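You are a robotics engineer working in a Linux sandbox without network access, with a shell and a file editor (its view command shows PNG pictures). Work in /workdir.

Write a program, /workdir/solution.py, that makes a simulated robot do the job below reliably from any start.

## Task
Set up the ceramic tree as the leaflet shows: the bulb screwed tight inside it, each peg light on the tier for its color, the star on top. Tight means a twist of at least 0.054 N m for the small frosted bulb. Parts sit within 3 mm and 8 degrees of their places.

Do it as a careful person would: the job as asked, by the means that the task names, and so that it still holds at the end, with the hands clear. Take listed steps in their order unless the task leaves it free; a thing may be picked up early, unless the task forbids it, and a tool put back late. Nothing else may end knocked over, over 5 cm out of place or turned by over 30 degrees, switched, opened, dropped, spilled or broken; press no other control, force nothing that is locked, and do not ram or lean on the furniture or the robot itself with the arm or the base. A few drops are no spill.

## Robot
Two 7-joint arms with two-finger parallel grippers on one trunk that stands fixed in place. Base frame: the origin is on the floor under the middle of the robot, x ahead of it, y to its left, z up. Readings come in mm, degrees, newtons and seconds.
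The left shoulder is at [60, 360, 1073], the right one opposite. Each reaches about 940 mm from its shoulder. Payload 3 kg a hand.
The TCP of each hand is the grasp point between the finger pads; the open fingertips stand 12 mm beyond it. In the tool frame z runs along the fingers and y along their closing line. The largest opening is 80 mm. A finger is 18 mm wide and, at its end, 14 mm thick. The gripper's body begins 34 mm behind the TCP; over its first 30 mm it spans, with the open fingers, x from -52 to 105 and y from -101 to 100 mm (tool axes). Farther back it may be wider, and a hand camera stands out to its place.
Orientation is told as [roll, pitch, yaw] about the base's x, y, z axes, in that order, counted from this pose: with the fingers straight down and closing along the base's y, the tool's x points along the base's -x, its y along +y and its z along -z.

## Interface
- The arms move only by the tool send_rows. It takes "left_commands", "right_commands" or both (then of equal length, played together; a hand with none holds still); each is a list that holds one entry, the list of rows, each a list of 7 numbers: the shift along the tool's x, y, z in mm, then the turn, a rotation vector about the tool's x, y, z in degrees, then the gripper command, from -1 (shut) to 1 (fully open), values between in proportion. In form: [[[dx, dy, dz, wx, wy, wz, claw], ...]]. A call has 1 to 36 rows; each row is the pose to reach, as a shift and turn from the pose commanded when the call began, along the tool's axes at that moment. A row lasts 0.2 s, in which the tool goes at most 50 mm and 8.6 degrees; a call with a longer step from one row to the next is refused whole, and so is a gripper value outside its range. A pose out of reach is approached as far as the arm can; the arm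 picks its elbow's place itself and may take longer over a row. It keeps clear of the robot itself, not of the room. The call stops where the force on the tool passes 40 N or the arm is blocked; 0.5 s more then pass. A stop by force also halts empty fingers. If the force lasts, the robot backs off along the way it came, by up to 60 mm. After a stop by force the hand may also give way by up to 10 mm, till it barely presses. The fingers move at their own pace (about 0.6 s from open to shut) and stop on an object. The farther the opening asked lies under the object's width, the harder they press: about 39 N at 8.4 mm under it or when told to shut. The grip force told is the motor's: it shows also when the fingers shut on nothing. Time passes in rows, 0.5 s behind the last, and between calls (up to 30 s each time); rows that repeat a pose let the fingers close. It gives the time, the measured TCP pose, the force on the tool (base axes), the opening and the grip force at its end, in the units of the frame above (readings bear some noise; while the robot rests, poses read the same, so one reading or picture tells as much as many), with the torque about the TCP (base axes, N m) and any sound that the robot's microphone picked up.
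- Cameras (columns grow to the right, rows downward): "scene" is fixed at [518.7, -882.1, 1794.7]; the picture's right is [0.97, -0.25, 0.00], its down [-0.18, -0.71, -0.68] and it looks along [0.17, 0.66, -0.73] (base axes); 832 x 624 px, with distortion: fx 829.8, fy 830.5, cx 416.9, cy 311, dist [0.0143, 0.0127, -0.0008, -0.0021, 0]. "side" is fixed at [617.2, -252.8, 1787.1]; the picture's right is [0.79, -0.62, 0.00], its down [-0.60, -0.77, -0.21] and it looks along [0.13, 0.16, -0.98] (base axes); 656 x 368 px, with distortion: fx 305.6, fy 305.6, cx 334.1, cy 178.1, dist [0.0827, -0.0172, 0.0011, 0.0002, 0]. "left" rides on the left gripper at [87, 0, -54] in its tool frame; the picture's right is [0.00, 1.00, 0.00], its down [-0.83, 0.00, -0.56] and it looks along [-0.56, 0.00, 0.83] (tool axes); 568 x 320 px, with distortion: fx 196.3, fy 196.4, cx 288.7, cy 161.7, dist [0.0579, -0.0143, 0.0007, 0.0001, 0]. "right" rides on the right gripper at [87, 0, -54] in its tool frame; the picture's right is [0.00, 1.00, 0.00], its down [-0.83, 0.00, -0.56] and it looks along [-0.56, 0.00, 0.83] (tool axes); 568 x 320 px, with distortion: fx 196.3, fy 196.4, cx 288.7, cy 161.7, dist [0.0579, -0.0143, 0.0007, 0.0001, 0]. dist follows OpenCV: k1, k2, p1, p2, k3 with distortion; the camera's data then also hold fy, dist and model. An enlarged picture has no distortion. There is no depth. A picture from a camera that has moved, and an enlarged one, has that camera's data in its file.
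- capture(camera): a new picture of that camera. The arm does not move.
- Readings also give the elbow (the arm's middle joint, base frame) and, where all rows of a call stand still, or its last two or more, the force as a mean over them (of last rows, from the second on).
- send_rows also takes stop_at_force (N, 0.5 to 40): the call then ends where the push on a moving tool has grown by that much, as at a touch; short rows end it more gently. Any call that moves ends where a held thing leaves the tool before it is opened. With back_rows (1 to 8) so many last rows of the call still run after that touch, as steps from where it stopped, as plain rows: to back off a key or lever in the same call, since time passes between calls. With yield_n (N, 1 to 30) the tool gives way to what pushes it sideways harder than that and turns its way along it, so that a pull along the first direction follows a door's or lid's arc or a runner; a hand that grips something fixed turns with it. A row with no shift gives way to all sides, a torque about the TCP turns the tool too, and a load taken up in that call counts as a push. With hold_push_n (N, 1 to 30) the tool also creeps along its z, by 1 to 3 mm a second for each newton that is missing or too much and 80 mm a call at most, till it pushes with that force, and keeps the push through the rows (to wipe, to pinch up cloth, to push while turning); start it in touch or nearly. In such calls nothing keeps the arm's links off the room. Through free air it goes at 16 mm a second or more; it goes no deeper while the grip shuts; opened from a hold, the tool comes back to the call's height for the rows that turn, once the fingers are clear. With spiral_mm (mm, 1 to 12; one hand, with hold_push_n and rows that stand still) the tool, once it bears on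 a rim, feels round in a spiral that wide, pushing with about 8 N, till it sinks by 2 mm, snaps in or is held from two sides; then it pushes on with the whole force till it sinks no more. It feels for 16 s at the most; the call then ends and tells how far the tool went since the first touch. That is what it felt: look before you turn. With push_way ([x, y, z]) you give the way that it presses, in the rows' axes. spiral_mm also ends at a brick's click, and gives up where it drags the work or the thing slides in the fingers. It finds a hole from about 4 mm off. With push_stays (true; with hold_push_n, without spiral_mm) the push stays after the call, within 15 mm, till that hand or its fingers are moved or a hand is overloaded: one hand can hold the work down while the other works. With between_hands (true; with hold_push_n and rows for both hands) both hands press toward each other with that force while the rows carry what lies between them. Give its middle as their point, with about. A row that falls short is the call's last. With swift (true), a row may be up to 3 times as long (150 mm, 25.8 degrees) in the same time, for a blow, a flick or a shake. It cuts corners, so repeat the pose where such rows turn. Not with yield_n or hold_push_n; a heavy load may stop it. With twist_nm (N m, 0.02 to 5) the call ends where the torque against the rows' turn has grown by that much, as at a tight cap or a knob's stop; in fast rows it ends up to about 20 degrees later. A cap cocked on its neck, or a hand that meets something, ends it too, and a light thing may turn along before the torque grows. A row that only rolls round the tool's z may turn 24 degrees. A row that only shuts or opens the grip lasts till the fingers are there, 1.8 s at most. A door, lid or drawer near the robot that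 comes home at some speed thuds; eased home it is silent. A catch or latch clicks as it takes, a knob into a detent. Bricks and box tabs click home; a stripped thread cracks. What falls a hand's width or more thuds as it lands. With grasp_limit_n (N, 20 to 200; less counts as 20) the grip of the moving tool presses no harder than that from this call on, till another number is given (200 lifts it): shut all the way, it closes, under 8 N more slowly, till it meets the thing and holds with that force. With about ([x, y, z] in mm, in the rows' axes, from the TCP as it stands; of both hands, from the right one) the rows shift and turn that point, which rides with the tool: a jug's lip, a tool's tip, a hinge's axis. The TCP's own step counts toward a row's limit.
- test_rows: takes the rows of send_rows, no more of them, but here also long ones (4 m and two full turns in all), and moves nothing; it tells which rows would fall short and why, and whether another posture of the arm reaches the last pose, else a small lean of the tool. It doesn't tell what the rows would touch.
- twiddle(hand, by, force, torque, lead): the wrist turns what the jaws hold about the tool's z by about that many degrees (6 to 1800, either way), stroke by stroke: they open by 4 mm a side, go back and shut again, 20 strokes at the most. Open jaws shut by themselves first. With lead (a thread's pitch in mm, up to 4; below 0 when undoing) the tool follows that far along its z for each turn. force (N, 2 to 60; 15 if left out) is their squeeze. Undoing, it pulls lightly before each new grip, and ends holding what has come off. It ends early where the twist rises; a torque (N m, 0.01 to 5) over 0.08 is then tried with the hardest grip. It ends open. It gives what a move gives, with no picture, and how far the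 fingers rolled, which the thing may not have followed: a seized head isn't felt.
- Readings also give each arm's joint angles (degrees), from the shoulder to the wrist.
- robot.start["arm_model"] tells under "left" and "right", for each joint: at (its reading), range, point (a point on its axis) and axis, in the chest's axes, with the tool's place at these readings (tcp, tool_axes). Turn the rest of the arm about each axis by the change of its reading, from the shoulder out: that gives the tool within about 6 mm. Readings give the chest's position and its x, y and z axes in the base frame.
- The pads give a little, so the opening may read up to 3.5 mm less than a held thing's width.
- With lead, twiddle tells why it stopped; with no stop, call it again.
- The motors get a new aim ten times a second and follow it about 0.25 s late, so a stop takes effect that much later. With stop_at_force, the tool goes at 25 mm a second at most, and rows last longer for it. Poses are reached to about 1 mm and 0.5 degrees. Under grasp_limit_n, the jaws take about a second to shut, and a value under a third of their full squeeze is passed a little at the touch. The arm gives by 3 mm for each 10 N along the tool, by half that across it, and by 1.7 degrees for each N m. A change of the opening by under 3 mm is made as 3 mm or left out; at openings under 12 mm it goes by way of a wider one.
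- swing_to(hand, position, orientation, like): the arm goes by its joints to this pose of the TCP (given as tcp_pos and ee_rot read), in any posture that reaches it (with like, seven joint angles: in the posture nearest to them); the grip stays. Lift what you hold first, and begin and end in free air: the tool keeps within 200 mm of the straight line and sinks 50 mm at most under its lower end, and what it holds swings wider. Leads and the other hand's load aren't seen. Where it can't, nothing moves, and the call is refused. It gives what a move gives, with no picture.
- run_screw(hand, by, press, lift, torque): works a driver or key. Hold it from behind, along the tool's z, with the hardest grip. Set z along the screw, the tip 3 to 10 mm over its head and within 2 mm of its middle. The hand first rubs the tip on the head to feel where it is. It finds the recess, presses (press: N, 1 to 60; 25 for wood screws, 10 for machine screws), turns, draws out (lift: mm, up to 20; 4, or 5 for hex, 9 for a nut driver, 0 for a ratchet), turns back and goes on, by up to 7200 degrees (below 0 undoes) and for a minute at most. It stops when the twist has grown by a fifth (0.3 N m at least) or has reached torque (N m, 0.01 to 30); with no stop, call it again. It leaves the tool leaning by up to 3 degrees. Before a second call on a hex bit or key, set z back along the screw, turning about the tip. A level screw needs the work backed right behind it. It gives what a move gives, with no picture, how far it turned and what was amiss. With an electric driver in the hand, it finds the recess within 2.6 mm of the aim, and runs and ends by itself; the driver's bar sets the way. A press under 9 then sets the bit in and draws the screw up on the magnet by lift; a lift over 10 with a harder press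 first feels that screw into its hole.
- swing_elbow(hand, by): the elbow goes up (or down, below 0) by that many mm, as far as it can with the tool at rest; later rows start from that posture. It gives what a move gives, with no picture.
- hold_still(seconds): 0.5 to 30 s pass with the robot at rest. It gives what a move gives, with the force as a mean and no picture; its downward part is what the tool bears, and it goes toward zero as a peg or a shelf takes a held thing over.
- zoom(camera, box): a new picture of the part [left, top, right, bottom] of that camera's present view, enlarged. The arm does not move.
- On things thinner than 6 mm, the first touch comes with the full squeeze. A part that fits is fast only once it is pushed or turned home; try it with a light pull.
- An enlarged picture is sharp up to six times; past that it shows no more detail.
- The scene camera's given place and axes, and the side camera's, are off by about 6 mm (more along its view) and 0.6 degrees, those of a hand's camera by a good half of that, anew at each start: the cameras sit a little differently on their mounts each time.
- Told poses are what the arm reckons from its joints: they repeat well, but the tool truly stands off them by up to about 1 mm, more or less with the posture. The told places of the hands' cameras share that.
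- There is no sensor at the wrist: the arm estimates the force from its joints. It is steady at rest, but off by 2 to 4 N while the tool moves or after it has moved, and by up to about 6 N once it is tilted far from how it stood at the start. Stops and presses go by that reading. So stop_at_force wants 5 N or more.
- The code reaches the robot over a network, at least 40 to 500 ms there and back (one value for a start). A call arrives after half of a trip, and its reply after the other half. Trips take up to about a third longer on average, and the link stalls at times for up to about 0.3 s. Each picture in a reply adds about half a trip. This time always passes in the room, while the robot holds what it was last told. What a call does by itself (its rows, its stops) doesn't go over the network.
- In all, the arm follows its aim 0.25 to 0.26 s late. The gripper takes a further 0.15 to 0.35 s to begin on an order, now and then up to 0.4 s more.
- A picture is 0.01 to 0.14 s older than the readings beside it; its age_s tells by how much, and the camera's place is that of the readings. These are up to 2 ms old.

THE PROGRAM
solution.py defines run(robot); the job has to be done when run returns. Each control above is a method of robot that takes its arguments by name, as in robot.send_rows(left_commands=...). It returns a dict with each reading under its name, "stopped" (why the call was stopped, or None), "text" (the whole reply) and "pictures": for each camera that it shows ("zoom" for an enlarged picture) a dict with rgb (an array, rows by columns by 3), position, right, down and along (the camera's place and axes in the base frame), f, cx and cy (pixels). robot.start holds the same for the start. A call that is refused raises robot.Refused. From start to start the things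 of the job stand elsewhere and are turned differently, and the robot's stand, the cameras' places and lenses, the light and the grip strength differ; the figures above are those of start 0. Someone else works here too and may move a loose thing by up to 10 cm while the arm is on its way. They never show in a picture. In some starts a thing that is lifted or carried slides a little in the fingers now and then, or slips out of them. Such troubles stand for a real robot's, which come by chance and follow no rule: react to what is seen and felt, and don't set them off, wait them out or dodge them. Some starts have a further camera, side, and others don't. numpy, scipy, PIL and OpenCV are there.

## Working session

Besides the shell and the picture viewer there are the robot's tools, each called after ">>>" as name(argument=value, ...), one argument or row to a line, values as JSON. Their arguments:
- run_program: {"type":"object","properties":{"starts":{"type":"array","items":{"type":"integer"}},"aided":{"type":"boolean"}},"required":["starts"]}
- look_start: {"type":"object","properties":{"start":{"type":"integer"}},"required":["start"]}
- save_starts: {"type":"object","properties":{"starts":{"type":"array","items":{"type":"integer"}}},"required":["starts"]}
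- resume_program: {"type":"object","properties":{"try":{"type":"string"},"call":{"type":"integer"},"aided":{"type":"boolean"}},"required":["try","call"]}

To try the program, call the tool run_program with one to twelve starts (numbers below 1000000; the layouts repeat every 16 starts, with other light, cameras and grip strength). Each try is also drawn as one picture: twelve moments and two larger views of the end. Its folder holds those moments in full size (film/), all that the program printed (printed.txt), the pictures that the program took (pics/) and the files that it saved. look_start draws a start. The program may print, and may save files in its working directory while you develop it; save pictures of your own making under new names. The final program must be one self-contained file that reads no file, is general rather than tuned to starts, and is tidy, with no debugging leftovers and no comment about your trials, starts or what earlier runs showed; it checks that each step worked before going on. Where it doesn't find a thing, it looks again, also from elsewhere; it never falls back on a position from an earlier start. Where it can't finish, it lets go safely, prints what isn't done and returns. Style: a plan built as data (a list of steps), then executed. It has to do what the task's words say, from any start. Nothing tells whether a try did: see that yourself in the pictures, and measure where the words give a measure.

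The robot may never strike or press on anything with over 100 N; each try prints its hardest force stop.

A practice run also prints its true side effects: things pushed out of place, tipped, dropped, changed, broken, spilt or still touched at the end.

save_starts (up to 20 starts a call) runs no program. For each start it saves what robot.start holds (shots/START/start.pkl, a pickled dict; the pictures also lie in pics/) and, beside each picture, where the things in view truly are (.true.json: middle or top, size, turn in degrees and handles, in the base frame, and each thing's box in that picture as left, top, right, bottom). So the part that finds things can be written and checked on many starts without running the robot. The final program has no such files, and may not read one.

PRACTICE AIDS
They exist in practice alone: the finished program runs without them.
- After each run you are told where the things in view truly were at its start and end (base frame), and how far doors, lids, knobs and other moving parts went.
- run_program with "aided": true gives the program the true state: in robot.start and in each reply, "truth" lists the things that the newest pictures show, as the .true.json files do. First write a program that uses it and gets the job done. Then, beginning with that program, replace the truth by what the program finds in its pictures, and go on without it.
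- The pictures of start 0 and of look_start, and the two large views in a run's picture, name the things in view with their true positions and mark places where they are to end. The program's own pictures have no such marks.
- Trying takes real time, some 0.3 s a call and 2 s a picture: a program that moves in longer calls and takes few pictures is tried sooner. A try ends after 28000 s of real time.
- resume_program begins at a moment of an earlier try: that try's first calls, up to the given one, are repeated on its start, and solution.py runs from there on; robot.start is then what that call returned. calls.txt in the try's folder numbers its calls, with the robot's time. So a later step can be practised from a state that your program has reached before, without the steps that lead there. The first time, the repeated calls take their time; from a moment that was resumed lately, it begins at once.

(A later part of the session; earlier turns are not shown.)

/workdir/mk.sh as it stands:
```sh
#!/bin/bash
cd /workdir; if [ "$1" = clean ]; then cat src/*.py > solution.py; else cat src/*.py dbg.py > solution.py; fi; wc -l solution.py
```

View /workdir/runs/037_start5011/film.png

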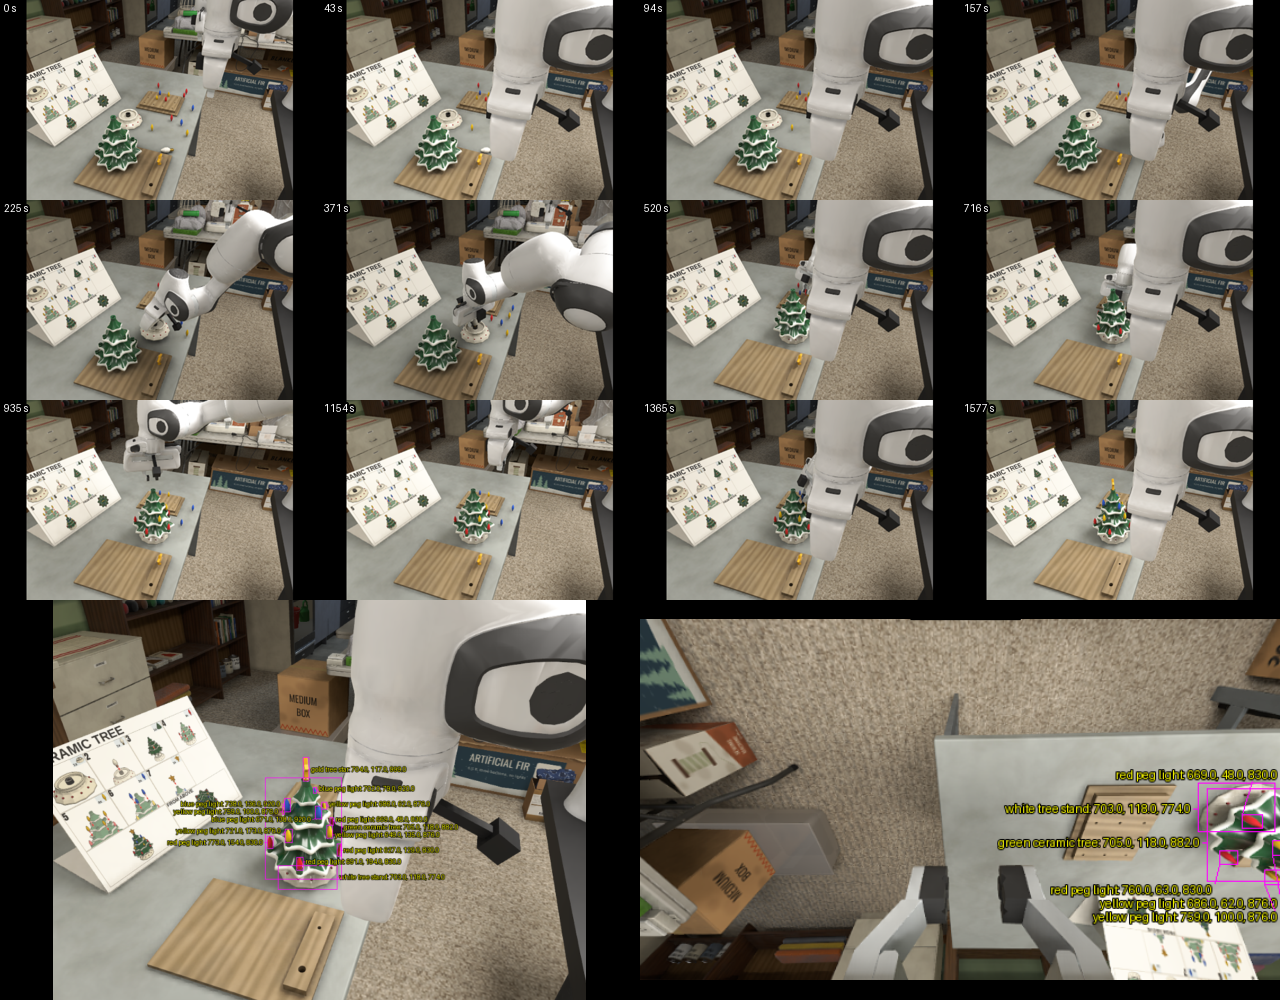

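```bash
cd /workdir; ls runs/037_start5011 runs/037_start5011/film; ls runs/037_start5011/pics | wc -l; ls runs/037_start5011/pics | head -8; awk '{printf "%s:%s:%s ", $1,$2,substr($4,1,4)} END{print ""}' runs/037_start5011/calls.txt | fold -w 220 | sed -n 1,60p
```

```text
runs/037_start5011:
calls.txt
film
film.png
pics
printed.txt
solution.py

runs/037_start5011/film:
00_0s.png
01_43s.png
02_94s.png
03_157s.png
04_225s.png
05_371s.png
06_520s.png
07_716s.png
08_935s.png
09_1154s.png
10_1365s.png
11_1577s.png
454
000_left.json
000_left.png
000_right.json
000_right.png
000_scene.json
000_scene.png
000_side.json
000_side.png
1:3.4:send 2:7.5:send 3:10.3:send 4:10.9:zoom 5:11.7:zoom 6:14.8:send 7:17.5:send 8:18.1:zoom 9:18.8:zoom 10:21.9:send 11:24.5:send 12:24.9:zoom 13:28.1:send 14:28.6:zoom 15:31.6:send 16:32.1:zoom 17:36.1:send 18:38.8:se
nd 19:39.3:zoom 20:42.6:send 21:43.1:zoom 22:45.9:send 23:46.5:zoom 24:58.5:send 25:59.0:zoom 26:64.1:send 27:64.6:zoom 28:66.7:send 29:68.8:send 30:75.0:send 31:77.1:swin 32:79.8:send 33:80.3:zoom 34:83.5:send 35:84.0:z
oom 36:86.8:send 37:87.3:zoom 38:91.3:send 39:93.9:send 40:94.5:zoom 41:97.7:send 42:98.2:zoom 43:101.0:send 44:101.5:zoom 45:110.6:send 46:111.1:zoom 47:116.1:send 48:116.6:zoom 49:118.2:test 50:122.6:send 51:123.1:zoom
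 52:125.5:send 53:126.0:zoom 54:128.7:send 55:131.1:send 56:133.9:send 57:137.5:send 58:140.3:send 59:143.1:send 60:145.1:send 61:147.5:send 62:148.0:zoom 63:150.3:test 64:153.8:send 65:154.3:zoom 66:156.7:send 67:157.2:
zoom 68:163.9:send 69:166.3:send 70:169.1:send 71:175.5:send 72:178.1:send 73:180.9:send 74:183.1:send 75:185.4:send 76:191.1:send 77:191.6:zoom 78:196.5:send 79:197.0:zoom 80:201.6:send 81:204.5:swin 82:205.0:test 83:21
0.4:send 84:210.9:zoom 85:213.4:send 86:213.9:zoom 87:216.8:send 88:219.2:send 89:221.1:send 90:225.1:send 91:225.6:zoom 92:227.6:send 93:228.9:send 94:231.7:send 95:233.9:send 96:236.3:send 97:236.8:zoom 98:242.0:send 9
9:242.4:test 100:246.4:send 101:246.9:zoom 102:249.4:send 103:250.0:zoom 104:255.4:send 105:258.1:send 106:260.9:send 107:266.8:send 108:267.4:zoom 109:268.1:test 110:270.2:send 111:270.7:zoom 112:273.0:send 113:275.9:se
nd 114:276.4:zoom 115:278.4:send 116:281.1:send 117:281.6:zoom 118:283.4:send 119:285.6:send 120:287.9:send 121:288.4:zoom 122:294.6:send 123:296.6:swin 124:301.0:send 125:301.4:zoom 126:304.0:send 127:304.4:zoom 128:307
.2:send 129:370.7:twid 130:377.5:send 131:381.1:send 132:382.7:send 133:385.1:send 134:390.8:send 135:393.5:send 136:395.8:send 137:396.4:zoom 138:402.8:send 139:404.6:swin 140:410.2:send 141:410.6:zoom 142:415.7:send 14
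3:416.2:zoom 144:422.5:send 145:424.8:swin 146:425.3:test 147:430.1:send 148:430.6:zoom 149:434.1:send 150:434.6:zoom 151:437.0:send 152:437.6:zoom 153:440.3:send 154:442.6:send 155:444.4:send 156:451.3:send 157:451.7:zo
om 158:453.6:send 159:458.2:send 160:460.4:send 161:462.8:send 162:463.3:zoom 163:468.0:send 164:468.5:test 165:473.3:send 166:473.8:zoom 167:476.2:send 168:476.7:zoom 169:479.6:send 170:482.2:send 171:485.0:send 172:487
.8:send 173:488.2:zoom 174:489.0:zoom 175:492.1:send 176:492.6:zoom 177:494.4:send 178:496.9:send 179:497.3:zoom 180:499.6:send 181:501.5:send 182:503.9:send 183:504.4:zoom 184:505.5:test 185:508.6:send 186:509.1:zoom 18
7:511.6:send 188:512.2:zoom 189:515.1:send 190:517.7:send 191:520.5:send 192:524.1:send 193:524.6:zoom 194:525.3:zoom 195:528.4:send 196:528.9:zoom 197:530.9:send 198:533.3:send 199:533.9:zoom 200:536.1:send 201:538.5:se
nd 202:540.8:send 203:541.4:zoom 204:542.2:test 205:546.0:send 206:546.4:zoom 207:548.8:send 208:549.3:zoom 209:551.9:send 210:554.4:send 211:557.1:send 212:562.8:send 213:563.2:zoom 214:564.0:zoom 215:567.1:send 216:567
.6:zoom 217:569.5:send 218:571.9:send 219:572.4:zoom 220:574.6:send 221:576.9:send 222:579.3:send 223:579.8:zoom 224:586.1:send 225:591.5:swin 226:592.2:test 227:598.6:send 228:599.2:zoom 229:601.6:send 230:602.0:zoom 23
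1:605.0:send 232:607.4:send 233:610.2:send 234:618.6:send 235:622.5:send 236:622.9:zoom 237:623.8:zoom 238:626.8:send 239:627.3:zoom 240:629.2:send 241:631.6:send 242:632.0:zoom 243:634.5:send 244:636.5:send 245:638.9:se
nd 246:639.4:zoom 247:640.5:test 248:644.2:send 249:644.7:zoom 250:647.1:send 251:647.6:zoom 252:650.3:send 253:652.5:send 254:654.1:send 255:658.9:send 256:659.6:zoom 257:661.5:send 258:662.8:send 259:664.9:send 260:667
.9:send 261:670.4:send 262:670.8:zoom 263:677.1:send 264:678.9:swin 265:679.4:test 266:683.9:send 267:684.4:zoom 268:686.8:send 269:687.4:zoom 270:690.0:send 271:691.5:send 272:694.1:send 273:696.9:send 274:701.7:send 27
5:702.2:zoom 276:703.0:zoom 277:706.0:send 278:706.4:zoom 279:708.4:send 280:710.9:send 281:711.5:zoom 282:713.7:send 283:715.9:send 284:718.2:send 285:718.9:zoom 286:719.9:test 287:723.9:send 288:724.3:zoom 289:726.8:se
nd 290:727.3:zoom 291:730.0:send 292:732.4:send 293:735.2:send 294:738.1:send 295:738.7:zoom 296:739.4:zoom 297:742.4:send 298:743.0:zoom 299:744.8:send 300:747.4:send 301:747.8:zoom 302:750.2:send 303:752.4:send 304:754
.8:send 305:755.3:zoom 306:756.2:test 307:760.3:send 308:760.8:zoom 309:763.2:send 310:763.8:zoom 311:766.6:send 312:769.0:send 313:771.8:send 314:775.4:send 315:775.9:zoom 316:776.6:zoom 317:779.7:send 318:780.2:zoom 31
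9:782.2:send 320:784.6:send 321:785.1:zoom 322:787.4:send 323:790.0:send 324:792.4:send 325:792.9:zoom 326:798.5:send 327:799.0:test 328:805.3:send 329:805.8:zoom 330:808.3:send 331:808.7:zoom 332:811.5:send 333:813.9:se
nd 334:816.6:send 335:824.3:send 336:824.7:zoom 337:825.5:zoom 338:828.7:send 339:829.1:zoom 340:831.1:send 341:833.5:send 342:834.0:zoom 343:836.3:send 344:838.6:send 345:841.0:send 346:841.4:zoom 347:842.8:test 348:845
.4:send 349:846.0:zoom 350:848.4:send 351:848.8:zoom 352:851.5:send 353:853.9:send 354:855.5:send 355:858.1:send 356:858.6:zoom 357:860.5:send 358:862.1:send 359:864.0:send 360:866.6:send 361:869.0:send 362:869.5:zoom 36
3:870.6:test 364:874.2:send 365:874.6:zoom 366:877.1:send 367:877.7:zoom 368:887.3:send 369:889.5:send 370:895.1:send 371:895.6:zoom 372:898.9:send 373:899.6:zoom 374:902.3:send 375:902.8:zoom 376:906.8:send 377:908.5:sw
in 378:911.0:send 379:911.5:zoom 380:914.6:send 381:915.1:zoom 382:918.0:send 383:918.5:zoom 384:925.4:send 385:926.0:test 386:930.3:send 387:930.8:zoom 388:932.9:send 389:935.1:send 390:938.9:send 391:939.4:zoom 392:942
.8:send 393:943.3:zoom 394:946.1:send 395:946.6:zoom 396:950.7:send 397:953.4:send 398:953.9:zoom 399:957.1:send 400:957.6:zoom 401:960.5:send 402:961.0:zoom 403:968.2:send 404:968.8:test 405:973.0:send 406:973.5:zoom 40
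7:975.5:send 408:977.7:send 409:981.6:send 410:982.1:zoom 411:985.2:send 412:985.7:zoom 413:988.5:send 414:989.0:zoom 415:993.0:send 416:995.6:send 417:996.2:zoom 418:999.4:send 419:999.9:zoom 420:1002.7:send 421:1003.2:
zoom 422:1010.6:send 423:1011.1:test 424:1015.4:send 425:1015.9:zoom 426:1018.0:send 427:1020.2:send 428:1024.0:send 429:1024.5:zoom 430:1027.7:send 431:1028.1:zoom 432:1031.0:send 433:1031.6:zoom 434:1035.7:send 435:103
8.3:send 436:1038.8:zoom 437:1042.1:send 438:1042.6:zoom 439:1045.5:send 440:1045.9:zoom 441:1052.9:send 442:1053.4:test 443:1057.7:send 444:1058.2:zoom 445:1060.3:send 446:1062.6:send 447:1066.3:send 448:1066.8:zoom 449
:1070.0:send 450:1070.5:zoom 451:1073.3:send 452:1073.8:zoom 453:1077.8:send 454:1080.4:send 455:1080.9:zoom 456:1084.1:send 457:1084.7:zoom 458:1087.5:send 459:1088.0:zoom 460:1094.8:send 461:1095.3:test 462:1099.6:send
 463:1100.1:zoom 464:1102.3:send 465:1104.4:send 466:1108.3:send 467:1108.7:zoom 468:1112.0:send 469:1112.5:zoom 470:1115.3:send 471:1115.9:zoom 472:1119.9:send 473:1122.5:send 474:1123.0:zoom 475:1126.2:send 476:1126.8:
zoom 477:1129.6:send 478:1130.1:zoom 479:1136.8:send 480:1137.4:test 481:1141.5:send 482:1142.0:zoom 483:1144.0:send 484:1146.2:send 485:1150.1:send 486:1150.5:zoom 487:1153.7:send 488:1154.2:zoom 489:1157.1:send 490:115
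7.7:zoom 491:1161.7:send 492:1164.2:send 493:1164.7:zoom 494:1168.0:send 495:1168.4:zoom 496:1171.2:send 497:1171.7:zoom 498:1178.6:send 499:1179.0:test 500:1183.2:send 501:1183.7:zoom 502:1185.8:send 503:1188.0:send 504
:1191.7:send 505:1192.3:zoom 506:1195.5:send 507:1196.0:zoom 508:1198.9:send 509:1199.4:zoom 510:1203.4:send 511:1206.0:send 512:1206.6:zoom 513:1209.8:send 514:1210.5:zoom 515:1213.3:send 516:1213.8:zoom 517:1225.1:send
 518:1226.7:swin 519:1227.1:test 520:1231.3:send 521:1231.8:zoom 522:1233.8:send 523:1236.0:send 524:1239.8:send 525:1240.3:zoom 526:1243.6:send 527:1244.1:zoom 528:1246.8:send 529:1247.4:zoom 530:1251.4:send 531:1254.0:
send 532:1254.4:zoom 533:1257.8:send 534:1258.5:zoom 535:1261.3:send 536:1261.8:zoom 537:1269.0:send 538:1269.6:test 539:1275.8:send 540:1276.4:zoom 541:1278.8:send 542:1279.3:zoom 543:1282.1:send 544:1284.7:send 545:128
7.5:send 546:1295.4:send 547:1295.9:zoom 548:1296.7:zoom 549:1299.7:send 550:1300.2:zoom 551:1302.1:send 552:1304.5:send 553:1305.1:zoom 554:1307.3:send 555:1309.3:send 556:1311.8:send 557:1312.2:zoom 558:1318.9:send 559
:1321.1:swin 560:1321.6:test 561:1326.6:send 562:1327.1:zoom 563:1329.5:send 564:1330.0:zoom 565:1332.7:send 566:1335.2:send 567:1338.0:send 568:1341.5:send 569:1342.0:zoom 570:1342.9:zoom 571:1346.0:send 572:1346.4:zoom
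 573:1348.3:send 574:1350.7:send 575:1351.2:zoom 576:1353.2:send 577:1356.3:send 578:1357.9:send 579:1358.5:zoom 580:1359.2:zoom 581:1362.3:send 582:1362.8:zoom 583:1364.7:send 584:1367.1:send 585:1367.7:zoom 586:1370.0:
send 587:1372.2:send 588:1374.6:send 589:1375.1:zoom 590:1380.7:send 591:1382.7:swin 592:1383.2:test 593:1388.6:send 594:1389.2:zoom 595:1391.6:send 596:1392.2:zoom 597:1395.0:send 598:1397.6:send 599:1400.5:send 600:140
7.3:send 601:1407.8:zoom 602:1408.5:zoom 603:1411.6:send 604:1412.1:zoom 605:1414.0:send 606:1416.4:send 607:1417.0:zoom 608:1419.3:send 609:1421.6:send 610:1424.0:send 611:1424.5:zoom 612:1425.6:test 613:1429.6:send 614
:1430.2:zoom 615:1432.6:send 616:1433.1:zoom 617:1435.8:send 618:1438.0:send 619:1439.6:send 620:1443.4:send 621:1443.8:zoom 622:1445.7:send 623:1447.1:send 624:1449.1:send 625:1451.3:send 626:1453.7:send 627:1454.1:zoom
 628:1459.4:send 629:1460.0:test 630:1465.0:send 631:1465.6:zoom 632:1468.1:send 633:1468.7:zoom 634:1471.3:send 635:1472.7:send 636:1475.3:send 637:1478.0:send 638:1482.5:send 639:1482.9:zoom 640:1483.8:zoom 641:1486.9:
send 642:1487.5:zoom 643:1489.5:send 644:1491.9:send 645:1492.4:zoom 646:1494.7:send 647:1497.0:send 648:1499.4:send 649:1499.9:zoom 650:1505.4:send 651:1506.0:test 652:1510.8:send 653:1511.3:zoom 654:1513.8:send 655:151
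4.3:zoom 656:1517.0:send 657:1518.4:send 658:1520.8:send 659:1523.5:send 660:1528.7:send 661:1529.3:zoom 662:1530.0:zoom 663:1532.9:send 664:1533.3:zoom 665:1535.3:send 666:1538.0:send 667:1538.6:zoom 668:1540.8:send 669
:1543.0:send 670:1545.4:send 671:1545.9:zoom 672:1549.9:send 673:1550.5:zoom 674:1555.0:send 675:1555.5:zoom 676:1560.1:send 677:1565.5:send 678:1565.9:zoom 679:1570.4:send 680:1570.8:zoom 681:1576.8:send 
```

```bash
cd /workdir; ./mk.sh; cat dbg.py | cut -c1-220; cat t72.py
```

```text
2453 solution.py


# ======== debugging harness
import pickle, time, traceback
np.set_printoptions(precision=1, suppress=True, linewidth=200)
_F = open("dbg.txt", "w"); _V = []; _S = dict(calls=0, truth=[], job=None, t0=time.time(), clock=0)
def _p(*a):
    print(f"[{_S['calls']:4d} {_S['clock']:6.1f}]", *a, file=_F); _F.flush()
def _kind(n):
    k = [c for c in ('red', 'yellow', 'blue', 'stand', 'star', 'bulb') if c in n]; return k[0] if k else 'tree'
_H = {'stand': 24, 'tree': 98.5, 'star': 29.5, 'bulb': 26.5}
def _err(kind, pose):
    c = carry(pose, _H.get(kind, 19.5) * UP)
    T = [t for t in _S['truth'] if _kind(t['name']) == kind]
    if not T: return ''
    t = min(T, key=lambda t: norm(c - t['centre']))
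    return f"ERR {c - t['centre']} tilt {tilt_of(pose):.1f}/{t['tilt']}" + (f" yaw {yaw_of(pose):.1f}/{t['yaw']}" if kind in ('tree', 'star', 'stand') else '')
_W = {}
def _watch(T):
    j = _S['job']
    for name in {t['name'] for t in T}:
        new = [np.array(t['centre'], float) for t in T if t['name'] == name]; old = _W.setdefault(name, []); n = COUNTS.get(_kind(name), 1)
        for c in new:
            if not any(norm(c - o) < 2.5 for o in old):
                gone = [k for k, o in enumerate(old) if not any(norm(o - x) < 2.5 for x in new)]
                if len(old) < n or not gone: old.append(c); continue
                k = min(gone, key=lambda k: norm(old[k] - c)); d = min(norm(c - place_of(h.tool)) for h in j.hands)
                if not any(h.load and (h.load.kind == _kind(name) or h.load.kind in BIG_PARTS) for h in j.hands) and norm(c - old[k]) > 4: _p('  WORLD', name, old[k], '->', c, 'tcp dist %.0f' % d)
                old[k] = c
_G = {}
def _slide(T):
    for h in _S['job'].hands:
        L = [t for t in T if h.load and _kind(t['name']) == h.load.kind]
        if not L:
            if not h.load: _G.pop(h.name, None)
            continue
        c = carry(h.tool @ h.grasp, _H.get(h.load.kind, 19.5) * UP); t = min(L, key=lambda t: norm(c - t['centre']))
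        if norm(c - t['centre']) > 25: continue
        loc = carry(inv(h.tool), t['centre']); old = _G.get(h.name)
        if old and old[0] is h.source and norm(loc - old[1]) > 2.5: _p('  SLIDE', h.load.kind, 'tool axes', loc - old[1], 'base', h.tool[:3, :3] @ (loc - old[1]), 'tilt', t['tilt'])
        _G[h.name] = (h.source, loc)
_call = Hand.call
def call(self, control, **a):
    _S['calls'] += 1
    r = _call(self, control, **a)
    _S['clock'] = r.get('clock', _S['clock'])
    if r.get('truth'): _S['truth'] = r['truth']; _watch(r['truth']); _slide(r['truth'])
    if control not in ('zoom', 'test_rows'):
        o = {k: v for k, v in a.items() if not k.endswith('commands')}
        _p('    ', control, self.name[0], place_of(self.tool), orientation_of(self.tool), 'w', self.width, 'F', self.reading('contact_force'), 'Tz', self.reading('ft_torque')[2], 'J', self.reading('joint angles').round()
    if control == 'twiddle': _p({k: v for k, v in r.items() if not k.startswith(('left', 'right', 'chest', 'text', 'truth'))})
    if control == 'test_rows' and any('short' in k for k in r): _p('   test_rows', r['text'][:300])
    return r
Hand.call = call
_zoom = Hand.zoom
def zoom(self, box):
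    v = _zoom(self, box); v.n = _S['calls']; j = _S['job']; P = j.scene.parts
    _V.append(dict(n=v.n, hand=self.name, camera=v.camera, tool=v.tool, gain=self.gain, opening=v.opening, load=v.load, truth=_S['truth'], grasp=self.grasp if self.load else None,
                   held=P.index(self.load) if self.load in P else None, parts=[(p.kind, p.pose, P.index(p.base) if p.base else None) for p in P]))
    return v
Hand.zoom = zoom
_fit = fit_part
def fit_part(views, part, *a, **k):
    pose, q = _fit(views, part, *a, **k)
    who = [f.name for f in traceback.extract_stack(limit=4)[:-1] if f.name != 'fit_resting'][-1]
    if not who.startswith('search'):
        d = inv(part.pose) @ pose
        _p('  fit', who, part.kind, [v.n for v in views], 'q %.2f' % q, 'moved', Part(part.kind, pose).middle - part.middle, 'turn', Rotation.from_matrix(pose[:3, :3] @ part.pose[:3, :3].T).as_rotvec(degrees=True), _err(
    return pose, q
_pick = Job.reach_for
def pick(self, m):
    T = m.take; G = m.goal @ m.grip.tool
    _p('MOVE', m.hand.name, m.part.kind, 'seat' if m.base else 'park', 'up' if m.part.upright else 'lying', place_of(T), orientation_of(T), '->', place_of(G), orientation_of(G), 'cost %.2f' % m.cost, 'skew', m.grip.skew,
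    r = _pick(self, m)
    if not r: _p('REPLAN')
    return r
Job.reach_for = pick
_move = Hand.move
def move(self, *stops, **k):
    _move(self, *stops, **k)
    if self.miss(stops[-1]) > 1.0: _p('      miss', place_of(self.tool) - place_of(stops[-1]))
Hand.move = move
def _logged(name):
    f = getattr(Job, name)
    def g(*a):
        r = f(*a[1:]) if name == 'tighten' else f(*a); _p('  ', name.upper(), '%.3f' % r); return r
    setattr(Job, name, g)
_logged('height_over'); _logged('tighten'); _logged('bulb_excess')
_id = Job.identify
def identify(self, views):
    t = time.time(); r = _id(self, views)
    _p('IDENTIFY', r, len(self.scene.parts), 'table', self.scene.ground and self.scene.ground.height, '%.0fs' % (time.time() - t))
    g = self.scene.ground
    if g: _p('      boards', [(place_of(b.pose)[:2], round(yaw_of(b.pose)), b.half) for b in g.boards])
    if r and 'first' not in _S: _S['first'] = ([(p.kind, p.pose) for p in self.scene.parts], {**g.__dict__, 'boards': [dict(b.__dict__) for b in g.boards]})
    for p in self.scene.parts: _p('     ', p.kind, p.middle, 'tilt %.0f' % tilt_of(p.pose), 'on ' + p.base.kind if p.base else '')
    return r
Job.identify = identify
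_rec = Job.recover
def recover(self):
    _p('TROUBLE', ' | '.join(f'{f.name}:{f.lineno}' for f in traceback.extract_tb(__import__('sys').exc_info()[2])), __import__('sys').exc_info()[1]); _rec(self)
Job.recover = recover
_init = Job.__init__
def init(self, robot):
    _S['job'] = self; _init(self, robot)
Job.__init__ = init
_run = run
def run(robot):
    try: _run(robot)
    except Exception: _p(traceback.format_exc()); print(traceback.format_exc()[-900:])
    finally:
        j = _S['job']; g = j.scene.ground
        pickle.dump(dict(views=_V, ground=g and {**g.__dict__, 'boards': [b.__dict__ for b in g.boards]}, first=_S.get('first'), mounts={h.name: (h.mount, h.mount) for h in j.hands}), open('dbg.pkl', 'wb'))
        _p('END real %.0fs cpu %.0fs' % (time.time() - _S['t0'], time.process_time()))
from mock import *
def load(run,n=None):
    d=pickle.load(open(f'runs/{run}/dbg.pkl','rb'));e=d['views'][-1] if n is None else [v for v in d['views'] if v['n']==n][0]
    rob=Mock(0);j=Job(rob);rob.job=j
    fill(j.scene,([(k,p) for k,p,b in e['parts']],d['ground']));j.scene.ground.far_end=d['ground']['far_end']
    for p,(k,pose,b) in zip(j.scene.parts,e['parts']): p.pose=pose;p.base=None if b is None else j.scene.parts[b]
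    for h in j.hands: h.tool=h.aim=h.home
    return j
if __name__=='__main__':
    j=load('030_start3020');s=j.scene;st=s.one('stand');print(st.pose[:3,3],s.ground.far_end,[h.shoulder for h in j.hands])
    sp=s.space(st)
    for g in HANDLING['stand'].standing:
        for h in j.hands:
            P=equal_poses(st,False);T=P@g.tool
            strain=h.strain(T);k=np.argmin(strain)
            if np.isfinite(strain[k]): print(h.name,orientation_of(T[k]),'strain %.2f'%strain[k],'gap',sp.arm_gaps(h,g,T[np.isfinite(strain)]),'cost',s.pick_costs(sp,h,g,'stand',P).min())
    print(s.moves(st,frame((770,80,750))@SPINS)[:2])
    print([ (p.kind,p.middle) for p in s.parts if p.kind in ('tree','star')])
```

>>> run_program(
  starts=[5011],
  aided=true,
)

```text
start 5011: the program ran to its end; ended at 1208 s after 505 calls; force stops 0; side effects: none; picture: runs/038_start5011/film.png
truly, at the start (base frame, mm): white tree stand middle [848.0, 74.0, 774.0], turned -133.0 degrees; green ceramic tree middle [782.0, 289.0, 857.0], turned -102.0 degrees; red peg light middle [647.0, -208.0, 769.0], turned 59.0 degrees; red peg light middle [819.0, -268.0, 769.0], turned 103.0 degrees; red peg light middle [656.0, 4.0, 769.0], turned -15.0 degrees; red peg light middle [725.0, -120.0, 780.0], turned 180.0 degrees; red peg light middle [645.0, -256.0, 769.0], turned -9.0 degrees; yellow peg light middle [719.0, 99.0, 769.0], turned 109.0 degrees; yellow peg light middle [775.0, -120.0, 780.0], turned 180.0 degrees; yellow peg light middle [562.0, 82.0, 769.0], turned 164.0 degrees; yellow peg light middle [725.0, -170.0, 780.0], turned 180.0 degrees; blue peg light middle [577.0, -110.0, 769.0], turned 147.0 degrees; blue peg light middle [603.0, 21.0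, 769.0], turned -71.0 degrees; blue peg light middle [775.0, -170.0, 780.0], turned 180.0 degrees; gold tree star middle [619.0, 281.0, 791.0], turned -89.0 degrees; small frosted bulb middle [616.0, 197.0, 761.0], turned -66.0 degrees
truly, at the end (base frame, mm): white tree stand middle [702.0, 114.0, 774.0], turned 122.0 degrees; green ceramic tree middle [705.0, 115.0, 882.0], turned 121.0 degrees; red peg light middle [770.0, 155.0, 830.0], turned -150.0 degrees; red peg light middle [674.0, 42.0, 830.0], turned 99.0 degrees; red peg light middle [685.0, 190.0, 830.0], turned -158.0 degrees; red peg light middle [626.0, 120.0, 830.0], turned 72.0 degrees; red peg light middle [763.0, 64.0, 830.0], turned -170.0 degrees; yellow peg light middle [690.0, 58.0, 876.0], turned 96.0 degrees; yellow peg light middle [717.0, 170.0, 876.0], turned 90.0 degrees; yellow peg light middle [647.0, 128.0, 876.0], turned 136.0 degrees; yellow peg light middle [760.0, 100.0, 876.0], turned 46.0 degrees; blue peg light middle [737.0, 135.0, 920.0], turned 73.0 degrees; blue peg light middle [669.0, 133.0, 920.0], turned -158.0 degrees; blue peg light middle [704.0, 75.0, 920.0], turned -178.0 degrees; gold tree star middle [703.0, 114.0, 999.0], turned -59.0 degrees; small frosted bulb middle [702.0, 114.0, 811.0], turned 38.0 degrees
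Could not set the blue pegs into their tier: the blue part can't be picked up.
The tree is set up.
```

```bash
cd /workdir; grep -nE "MOVE|TROUBLE|SLIDE|WORLD|REPLAN|IDENTIFY|END" runs/038_start5011/dbg.txt | cut -c1-200 | tail -42; n=$(grep -n "TROUBLE" runs/038_start5011/dbg.txt | head -1 | cut -d: -f1); sed -n "$((n-14)),$((n+45))p" runs/038_start5011/dbg.txt | cut -c1-190
```

```text
15:[  23   45.4] IDENTIFY True 16 table 754.9024085403021 5s
39:[  32   72.7] MOVE right yellow park up [715.3  92.  781.6] [  0. -26.  75.] -> [580.  -47.  781.6] [ -0. -26.  90.] cost 0.09 skew 0.0 w 11.6
50:[  43  102.7]   WORLD yellow peg light [580. -41. 774.] -> [580. -41. 769.] tcp dist 14
54:[  46  105.0] MOVE right bulb park lying [597.6 189.7 769.3] [-0.   0.  54.3] -> [ 752.  -300.8  769.3] [  0.   -0.1 120. ] cost 5.06 skew -30 w 11.4
61:[  52  137.6]   WORLD small frosted bulb [616. 197. 761.] -> [613. 209. 765.] tcp dist 23
62:[  52  137.6]   WORLD gold tree star [619. 281. 791.] -> [619. 289. 791.] tcp dist 104
70:[  58  156.0]   WORLD small frosted bulb [ 740. -281.  769.] -> [ 750. -274.  761.] tcp dist 28
72:[  59  158.4]   WORLD small frosted bulb [ 750. -274.  761.] -> [ 760. -269.  761.] tcp dist 70
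80:[  66  180.6] MOVE left stand park up [844.3  74.3 804.9] [ -0.  -22.  -12.6] -> [700.  110.  804.9] [  0. -22. -15.] cost 0.37 skew 0.0 w 22
92:[  78  207.9]   WORLD white tree stand [700. 112. 779.] -> [700. 112. 774.] tcp dist 30
98:[  82  215.8] MOVE right bulb seat lying [ 758.1 -263.8  771.3] [ -0.   37.  115.9] -> [701.6 104.8 823.5] [ -0.  -53.  105.2] cost 1.87 skew 0.0 w 22
125:[ 106  273.5] MOVE left bulb park up [699.3 113.3 827.5] [-0.  0.  0.] -> [699.3 113.3 827.5] [0. 0. 0.] cost 0.11 skew 0.0 w 22
131:[ 112  355.8]   WORLD small frosted bulb [700. 112. 818.] -> [698. 113. 811.] tcp dist 8
138:[ 117  376.0]   WORLD small frosted bulb [698. 113. 811.] -> [702. 114. 811.] tcp dist 7
159:[ 131  421.2] MOVE left tree seat up [783.1 287.  956.1] [  0.   -0.1 -42.2] -> [701.4 112.3 980.3] [  0.    0.  -57.9] cost 0.00 skew 0.0 w 18
177:[ 147  460.5] MOVE right red seat up [653.2  -2.8 781.6] [  0. -26.  75.] -> [640.4  54.5 839.3] [ -0.1 -25.8  49.7] cost 0.35 skew 0.0 w 11.6
201:[ 167  497.0] MOVE right red seat up [ 721.9 -126.   792.6] [  0. -26.  90.] -> [737.5  38.9 838.4] [ -0.2 -26.1 101.5] cost 1.03 skew 0.0 w 11.6
224:[ 187  532.7] MOVE right red seat up [ 645.9 -211.8  781.6] [  0. -26.  75.] -> [626.4 154.2 838.1] [  0.  -25.9 -14.6] cost 0.82 skew 0.0 w 11.6
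252:[ 209  583.0] MOVE left red seat up [ 641.5 -248.   781.6] [  0. -26. -45.] -> [718.  199.9 838.2] [  0.2 -25.9 -86.6] cost 0.62 skew 0.0 w 11.6
277:[ 230  630.0] MOVE left tree seat up [702.6 112.5 980.8] [ -0.3   0.1 -29.9] -> [701.7 111.8 980.8] [   0.     0.  -117.7] cost 0.19 skew 0.0 w 18
299:[ 248  669.7] MOVE right red seat up [ 817.  -269.8  781.4] [ -3.1 -27.5  65. ] -> [714.   28.6 839.2] [  0.2 -26.   91.3] cost 0.29 skew 0.0 w 11.6
327:[ 268  707.5] MOVE right yellow seat up [554.8  80.4 781.6] [ -0. -26.  15.] -> [640.   94.6 884. ] [  0.1 -26.   18.2] cost 0.47 skew 0.0 w 11.6
364:[ 298  760.9] MOVE right yellow seat up [579.8 -48.7 778.1] [  0. -26.  90.] -> [721.6  53.8 884. ] [ -0.1 -26.2  94.2] cost 0.30 skew 0.0 w 11.6
389:[ 319  804.5] MOVE left yellow seat up [ 764.3 -117.1  792.6] [  0. -26. -15.] -> [681.6 177.6 883.4] [ -0.  -26.1 -71.9] cost 1.55 skew 0.0 w 11.6
416:[ 340  848.5] MOVE left tree seat up [702.6 112.4 981. ] [  0.   -0.1 -87.8] -> [702.8 112.1 981. ] [  0.    0.  -57.7] cost 0.06 skew 0.0 w 18
437:[ 356  876.5] MOVE left yellow seat up [ 717.7 -163.1  792.6] [  0. -26. -45.] -> [744.  163.2 884.4] [   0.1  -26.1 -117.2] cost 1.26 skew 0.0 w 11.6
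468:[ 378  927.9] MOVE right blue seat up [598.8  14.6 781.6] [  0. -26.  60.] -> [664.6  88.3 928.1] [  0.  -25.8  33.8] cost 0.66 skew 0.0 w 11.6
497:[ 401  974.5] MOVE left blue seat up [ 574.1 -102.5  781.6] [  0. -26. -75.] -> [698.7 162.3 928.5] [  0.2 -25.8 -85.6] cost 0.55 skew 0.0 w 11.6
522:[ 420 1014.3] TROUBLE run:2328 | <lambda>:2306 | mount:2211 | clear:2194 the blue part can't be picked up
532:[ 435 1049.4] IDENTIFY True 16 table 754.9024085403021 3s
551:[ 437 1057.4] MOVE left tree seat up [702.4 114.3 982.2] [ -0.1  -0.2 -26.8] -> [702.7 113.7 982.2] [  0.    0.  -87.7] cost 0.13 skew 0.0 w 18
574:[ 455 1094.2] MOVE right blue seat up [ 771.2 -175.2  792.6] [  0. -26.  90.] -> [703.8  66.9 928.6] [  0.1 -25.8  91.1] cost 1.12 skew 0.0 w 11.6
600:[ 476 1138.3] MOVE left star seat up [619.6 287.  802. ] [  0.   0. -92.] -> [ 702.5  115.7 1008.7] [  0.1   0.  -58. ] cost 0.10 skew 0.0 w 8
685:[ 505 1207.8] END real 1871s cpu 57s
[ 410  997.8]   fit check_load blue [410] q 0.92 moved [-0.8  0.7  0.2] turn [-0.4  0.9 -0.1] ERR [-0.6 -0.9  0.7] tilt 0.6/0
[ 411  997.8]   fit locate tree [411] q 0.90 moved [-0.3 -3.7 -0.5] turn [-0.2  0.2 -1.4] ERR [-0.8 -3.1  0.7] tilt 0.1/0 yaw -176.9/-177.0
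[ 412 1002.1]      send_rows l [698.9 158.2 942.2] [  0.8 -25.6 -87.3] w 11.5 F [ 5.1 -0.2 -0.9] Tz -0.37 J [ -5  28  20 105  23  43 -90] E [ 277  349 1317]   
[ 413 1002.1]   fit check_load blue [413] q 0.97 moved [ 0.  0. -0.] turn [-0.1  0.1 -0.1] ERR [-0.7 -1.3  0.3] tilt 0.3/0
[ 413 1002.1]   fit locate tree [411, 413] q 0.84 moved [ 0.  -0.1 -0. ] turn [0. 0. 0.] ERR [-0.7 -3.2  0.7] tilt 0.1/0 yaw -176.9/-177.0
[ 414 1004.7]      send_rows l [698.9 158.2 942.2] [  0.8 -25.6 -87.3] w 11.5 F [ 5.2 -0.3 -1. ] Tz -0.37 J [ -5  28  20 105  23  43 -90] E [ 277  350 1317]   
[ 415 1007.1]      send_rows l [699.2 158.5 933. ] [  1.3 -25.4 -87.6] w 11.5 F [ 4.5 -1.1 -1.8] Tz -0.35 J [ -4  28  20 105  23  42 -91] E [ 280  349 1314]   
[ 416 1007.1]   fit height_over blue [416] q 0.93 moved [-0.1 -0.3  0. ] turn [-0.   0.4 -0.1] ERR [-0.4 -1.3  0.1] tilt 0.2/1
[ 416 1007.1]   fit height_over tree [416] q 0.56 moved [ 2.1 -2.9 -0.5] turn [ 0.6  1.9 -0.7] ERR [ 2.  -6.3  0.1] tilt 2.0/0 yaw -177.6/-177.0
[ 416 1007.1]    HEIGHT_OVER 5.378
[ 417 1009.8]      send_rows l [699.6 158.8 928.8] [  1.2 -25.4 -87.5] w 11.5 F [ 3.9 -0.8 -1.4] Tz -0.33 J [ -4  29  20 106  23  41 -91] E [ 282  349 1313]   
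[ 418 1011.9]      send_rows l [699.6 158.9 928.9] [  1.3 -25.4 -87.5] w 23.4 F [ 3.9 -0.9 -1.3] Tz -0.34 J [ -4  29  20 106  23  41 -91] E [ 282  349 1313]   
[ 419 1014.3]      send_rows l [697.1 182.6 978. ] [  1.2 -25.4 -87.5] w 23.4 F [ 4.4 -1.8 -1.5] Tz -0.4 J [ -7  23  20 106  23  47 -91] E [ 258  356 1333]   
[ 420 1014.3]   fit sits_well blue [420] q 0.89 moved [-0.3  0.9  0.3] turn [-2.5 -0.2  0.1] ERR [-0.2 -1.3  1. ] tilt 2.6/0
[ 420 1014.3] TROUBLE run:2328 | <lambda>:2306 | mount:2211 | clear:2194 the blue part can't be picked up
[ 421 1020.5]      send_rows l [697.2 182.5 978. ] [  1.3 -25.4 -87.5] w 23.4 F [ 4.3 -1.9 -1.5] Tz -0.4 J [ -7  23  20 106  23  47 -91] E [ 258  356 1333]   
[ 422 1022.8]      send_rows l [ 695.6  197.1 1009.1] [  1.3 -25.4 -87.5] w 23.4 F [ 4.7 -1.4 -1.8] Tz -0.4 J [ -8  20  20 105  23  51 -92] E [ 244  359 1343]   
[ 423 1027.7]      send_rows l [ 600.2  330.3 1099.8] [-0.1 -0.2 -0.1] w 23.4 F [ 1.7 -1.1 -2.6] Tz -0.08 J [ -6  -2   9 117   1  65   3] E [ 129  354 1392]   
[ 425 1031.5]      send_rows l [ 599.7  110.1 1099.7] [ 0.  -0.2  0. ] w 23.4 F [ 2.6 -0.8 -1.4] Tz -0.1 J [  7   7  19 106  -3  67  27] E [ 173  320 1377]   
[ 427 1035.0]      send_rows l [ 729.7  200.2 1079.8] [ 0.1 11.9  0.2] w 23.4 F [ 2.4 -2.6 -0.5] Tz -0.08 J [ 4 36 14 64 -5 92 16] E [ 310  324 1280]   
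[ 429 1039.5]      send_rows l [ 490.3  449.8 1102.9] [ 0.   0.1 -0.1] w 23.4 F [ 1.6 -1.9 -0.1] Tz -0.09 J [-14 -20   2 135   1  65 -12] E [  31  350 1398]   
[ 430 1042.1]      send_rows r [ 600.1 -329.5 1099.9] [-0.  -0.1 -0.1] w 23.4 F [-0.8 -1.1  0. ] Tz 0.05 J [  4  -2  -1 117   0  65   3] E [ 129 -356 1392]   
[ 432 1046.0]      send_rows r [ 599.4 -110.2 1099.7] [-0.  -0.1 -0.1] w 23.4 F [ 0.  -2.   0.4] Tz 0.07 J [ 15   7  10 106  -1  68  26] E [ 171 -315 1377]   
[ 434 1049.4]      send_rows r [ 730.3 -200.2 1080.1] [ 0.1 11.9 -0.2] w 23.4 F [-0.8 -1.   0.1] Tz 0.08 J [ 9 36  6 63  0 92 14] E [ 308 -313 1281]   
[ 435 1049.4] IDENTIFY True 16 table 754.9024085403021 3s
[ 435 1049.4]       boards [(array([732.6, 328.6]), 179, array([142., 109.])), (array([ 747.5, -118.5]), 180, array([108.,  84.]))]
[ 435 1049.4]       stand [702.7 113.7 789.7] tilt 0 
[ 435 1049.4]       tree [702.6 113.9 865.2] tilt 0 on stand
[ 435 1049.4]       bulb [702.7 113.7 815.1] tilt 0 on stand
[ 435 1049.4]       red [698.3 191.9 831.3] tilt 0 on tree
[ 435 1049.4]       red [775.6 142.1 831.6] tilt 0 on tree
[ 435 1049.4]       red [627.  133.8 831.4] tilt 0 on tree
[ 435 1049.4]       red [752.   53.2 831.8] tilt 0 on tree
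[ 435 1049.4]       red [660.3  48.1 831.7] tilt 0 on tree
[ 435 1049.4]       yellow [663.9  70.8 877.4] tilt 0 on tree
[ 435 1049.4]       yellow [741.3 157.2 877.2] tilt 0 on tree
[ 435 1049.4]       yellow [745.8  75.3 877.5] tilt 0 on tree
[ 435 1049.4]       yellow [659.4 152.7 877.1] tilt 0 on tree
[ 435 1049.4]       blue [700.4 153.2 921. ] tilt 0 on tree
[ 435 1049.4]       blue [669.8  92.7 921.2] tilt 0 on tree
[ 435 1049.4]       star [619.6 287.  800.2] tilt 0 
[ 435 1049.4]       blue [ 771.2 -168.2  784.9] tilt 0 
[ 436 1057.4]      send_rows r [ 490.8 -450.  1102.9] [ 0.1 -0.1  0.3] w 23.4 F [1.5 0.7 0.1] Tz 0.06 J [ -6 -20  -6 135  -2  65 -10] E [  27 -365 1398]   
[ 437 1057.4] MOVE left tree seat up [702.4 114.3 982.2] [ -0.1  -0.2 -26.8] -> [702.7 113.7 982.2] [  0.    0.  -87.7] cost 0.13 skew 0.0 w 18
[ 438 1062.2]      send_rows l [ 702.1  114.6 1062.2] [ -0.    0.1 -26.6] w 36.5 F [ 2.2  1.1 -0.4] Tz 0.07 J [ 7 26 18 84 -8 70 -1] E [ 267  310 1321]   
[ 439 1062.2]   fit locate tree [439] q 0.99 moved [-0.2 -0.6 -0.1] turn [ 0.1 -0.   0. ] ERR [-0.6 -2.6  1.5] tilt 0.1/0 yaw -176.8/-177.0
[ 440 1065.2]      send_rows l [ 702.2  113.6 1007.4] [ -0.    0.1 -26.6] w 36.5 F [ 2.9 -0.9  0.3] Tz 0.0 J [ 7 29 17 89 -9 64  0] E [ 277  308 1312]   
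[ 441 1065.2]   fit locate tree [439, 441] q 0.98 moved [ 0.3 -0.1 -1. ] turn [0.  0.1 0. ] ERR [-0.3 -2.7  0.5] tilt 0.1/0 yaw -176.8/-177.0
[ 442 1068.4]      send_rows l [702.3 113.3 980.7] [  0.    0.  -27.1] w 36.5 F [ 2.9 -1.3 -0.2] Tz -0.07 J [  7  30  17  91 -10  61  -1] E [ 283  308 1306]   
[ 443 1070.7]      send_rows l [702.4 113.4 980.8] [  0.    0.  -27.1] w 17.3 F [ 3.3 -0.6 -0.2] Tz -0.07 J [  7  30  17  91 -10  61  -1] E [ 283  308 1306] {'grasp_limit_n': 200}  
[ 444 1072.3]      send_rows l [702.2 113.5 984.1] [ -0.1   0.1 -27.1] w 17.3 F [ 2.9 -0.9 -5.7] Tz -0.08 J [ 7 30 17 90 -9 61 -1] E [ 282  308 1307]   
[ 444 1072.3]       miss [-0.2  0.1 -1.7]
[ 445 1076.2]      send_rows l [702.9 112.7 983.6] [  0.    0.1 -88.1] w 17.3 F [-0.8 -1.6 -5.6] Tz -0.18 J [  0  32  26  90 -15  62 -58] E [ 290  324 1303]   
[ 445 1076.2]       miss [ 0.3 -0.6 -2.2]
[ 446 1076.2]   fit check_load tree [446] q 0.94 moved [-0.2 -0.2 -0.3] turn [-0.2  0.1 -1.5] ERR [-1.2 -2.6  0.1] tilt 0.2/0 yaw 120.7/121.0
[ 447 1078.5]      send_rows l [703.  113.5 984.9] [ -0.1   0.1 -86.7] w 17.0 F [-0.3 -2.1 -5.2] Tz -0.03 J [  0  32  26  90 -15  62 -57] E [ 289  324 1303]   
[ 448 1079.9]      send_rows l [702.2 113.1 986. ] [  0.4   0.2 -86.2] w 17.0 F [-0.3 -2.6 -5.5] Tz -0.17 J [  0  31  26  90 -15  62 -56] E [ 287  323 1305]   
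[ 449 1081.9]      send_rows l [702.6 113.1 981.4] [  0.3   0.2 -86.2] w 17.0 F [-0.7 -2.6 -2.6] Tz -0.02 J [  0  32  26  91 -15  61 -56] E [ 289  323 1303]   
[ 450 1084.3]      send_rows l [702.3 113.2 982.6] [  0.3   0.2 -86.2] w 36.2 F [-0.5 -2.6  0.1] Tz -0.13 J [  0  32  26  90 -15  61 -56] E [ 289  323 1303]   
[ 451 1086.7]      send_rows l [ 701.3  112.9 1039.4] [  0.3   0.2 -86.2] w 36.2 F [ 3.   0.  -1.3] Tz -0.18 J [  0  28  26  87 -14  68 -57] E [ 275  323 1316]   
```

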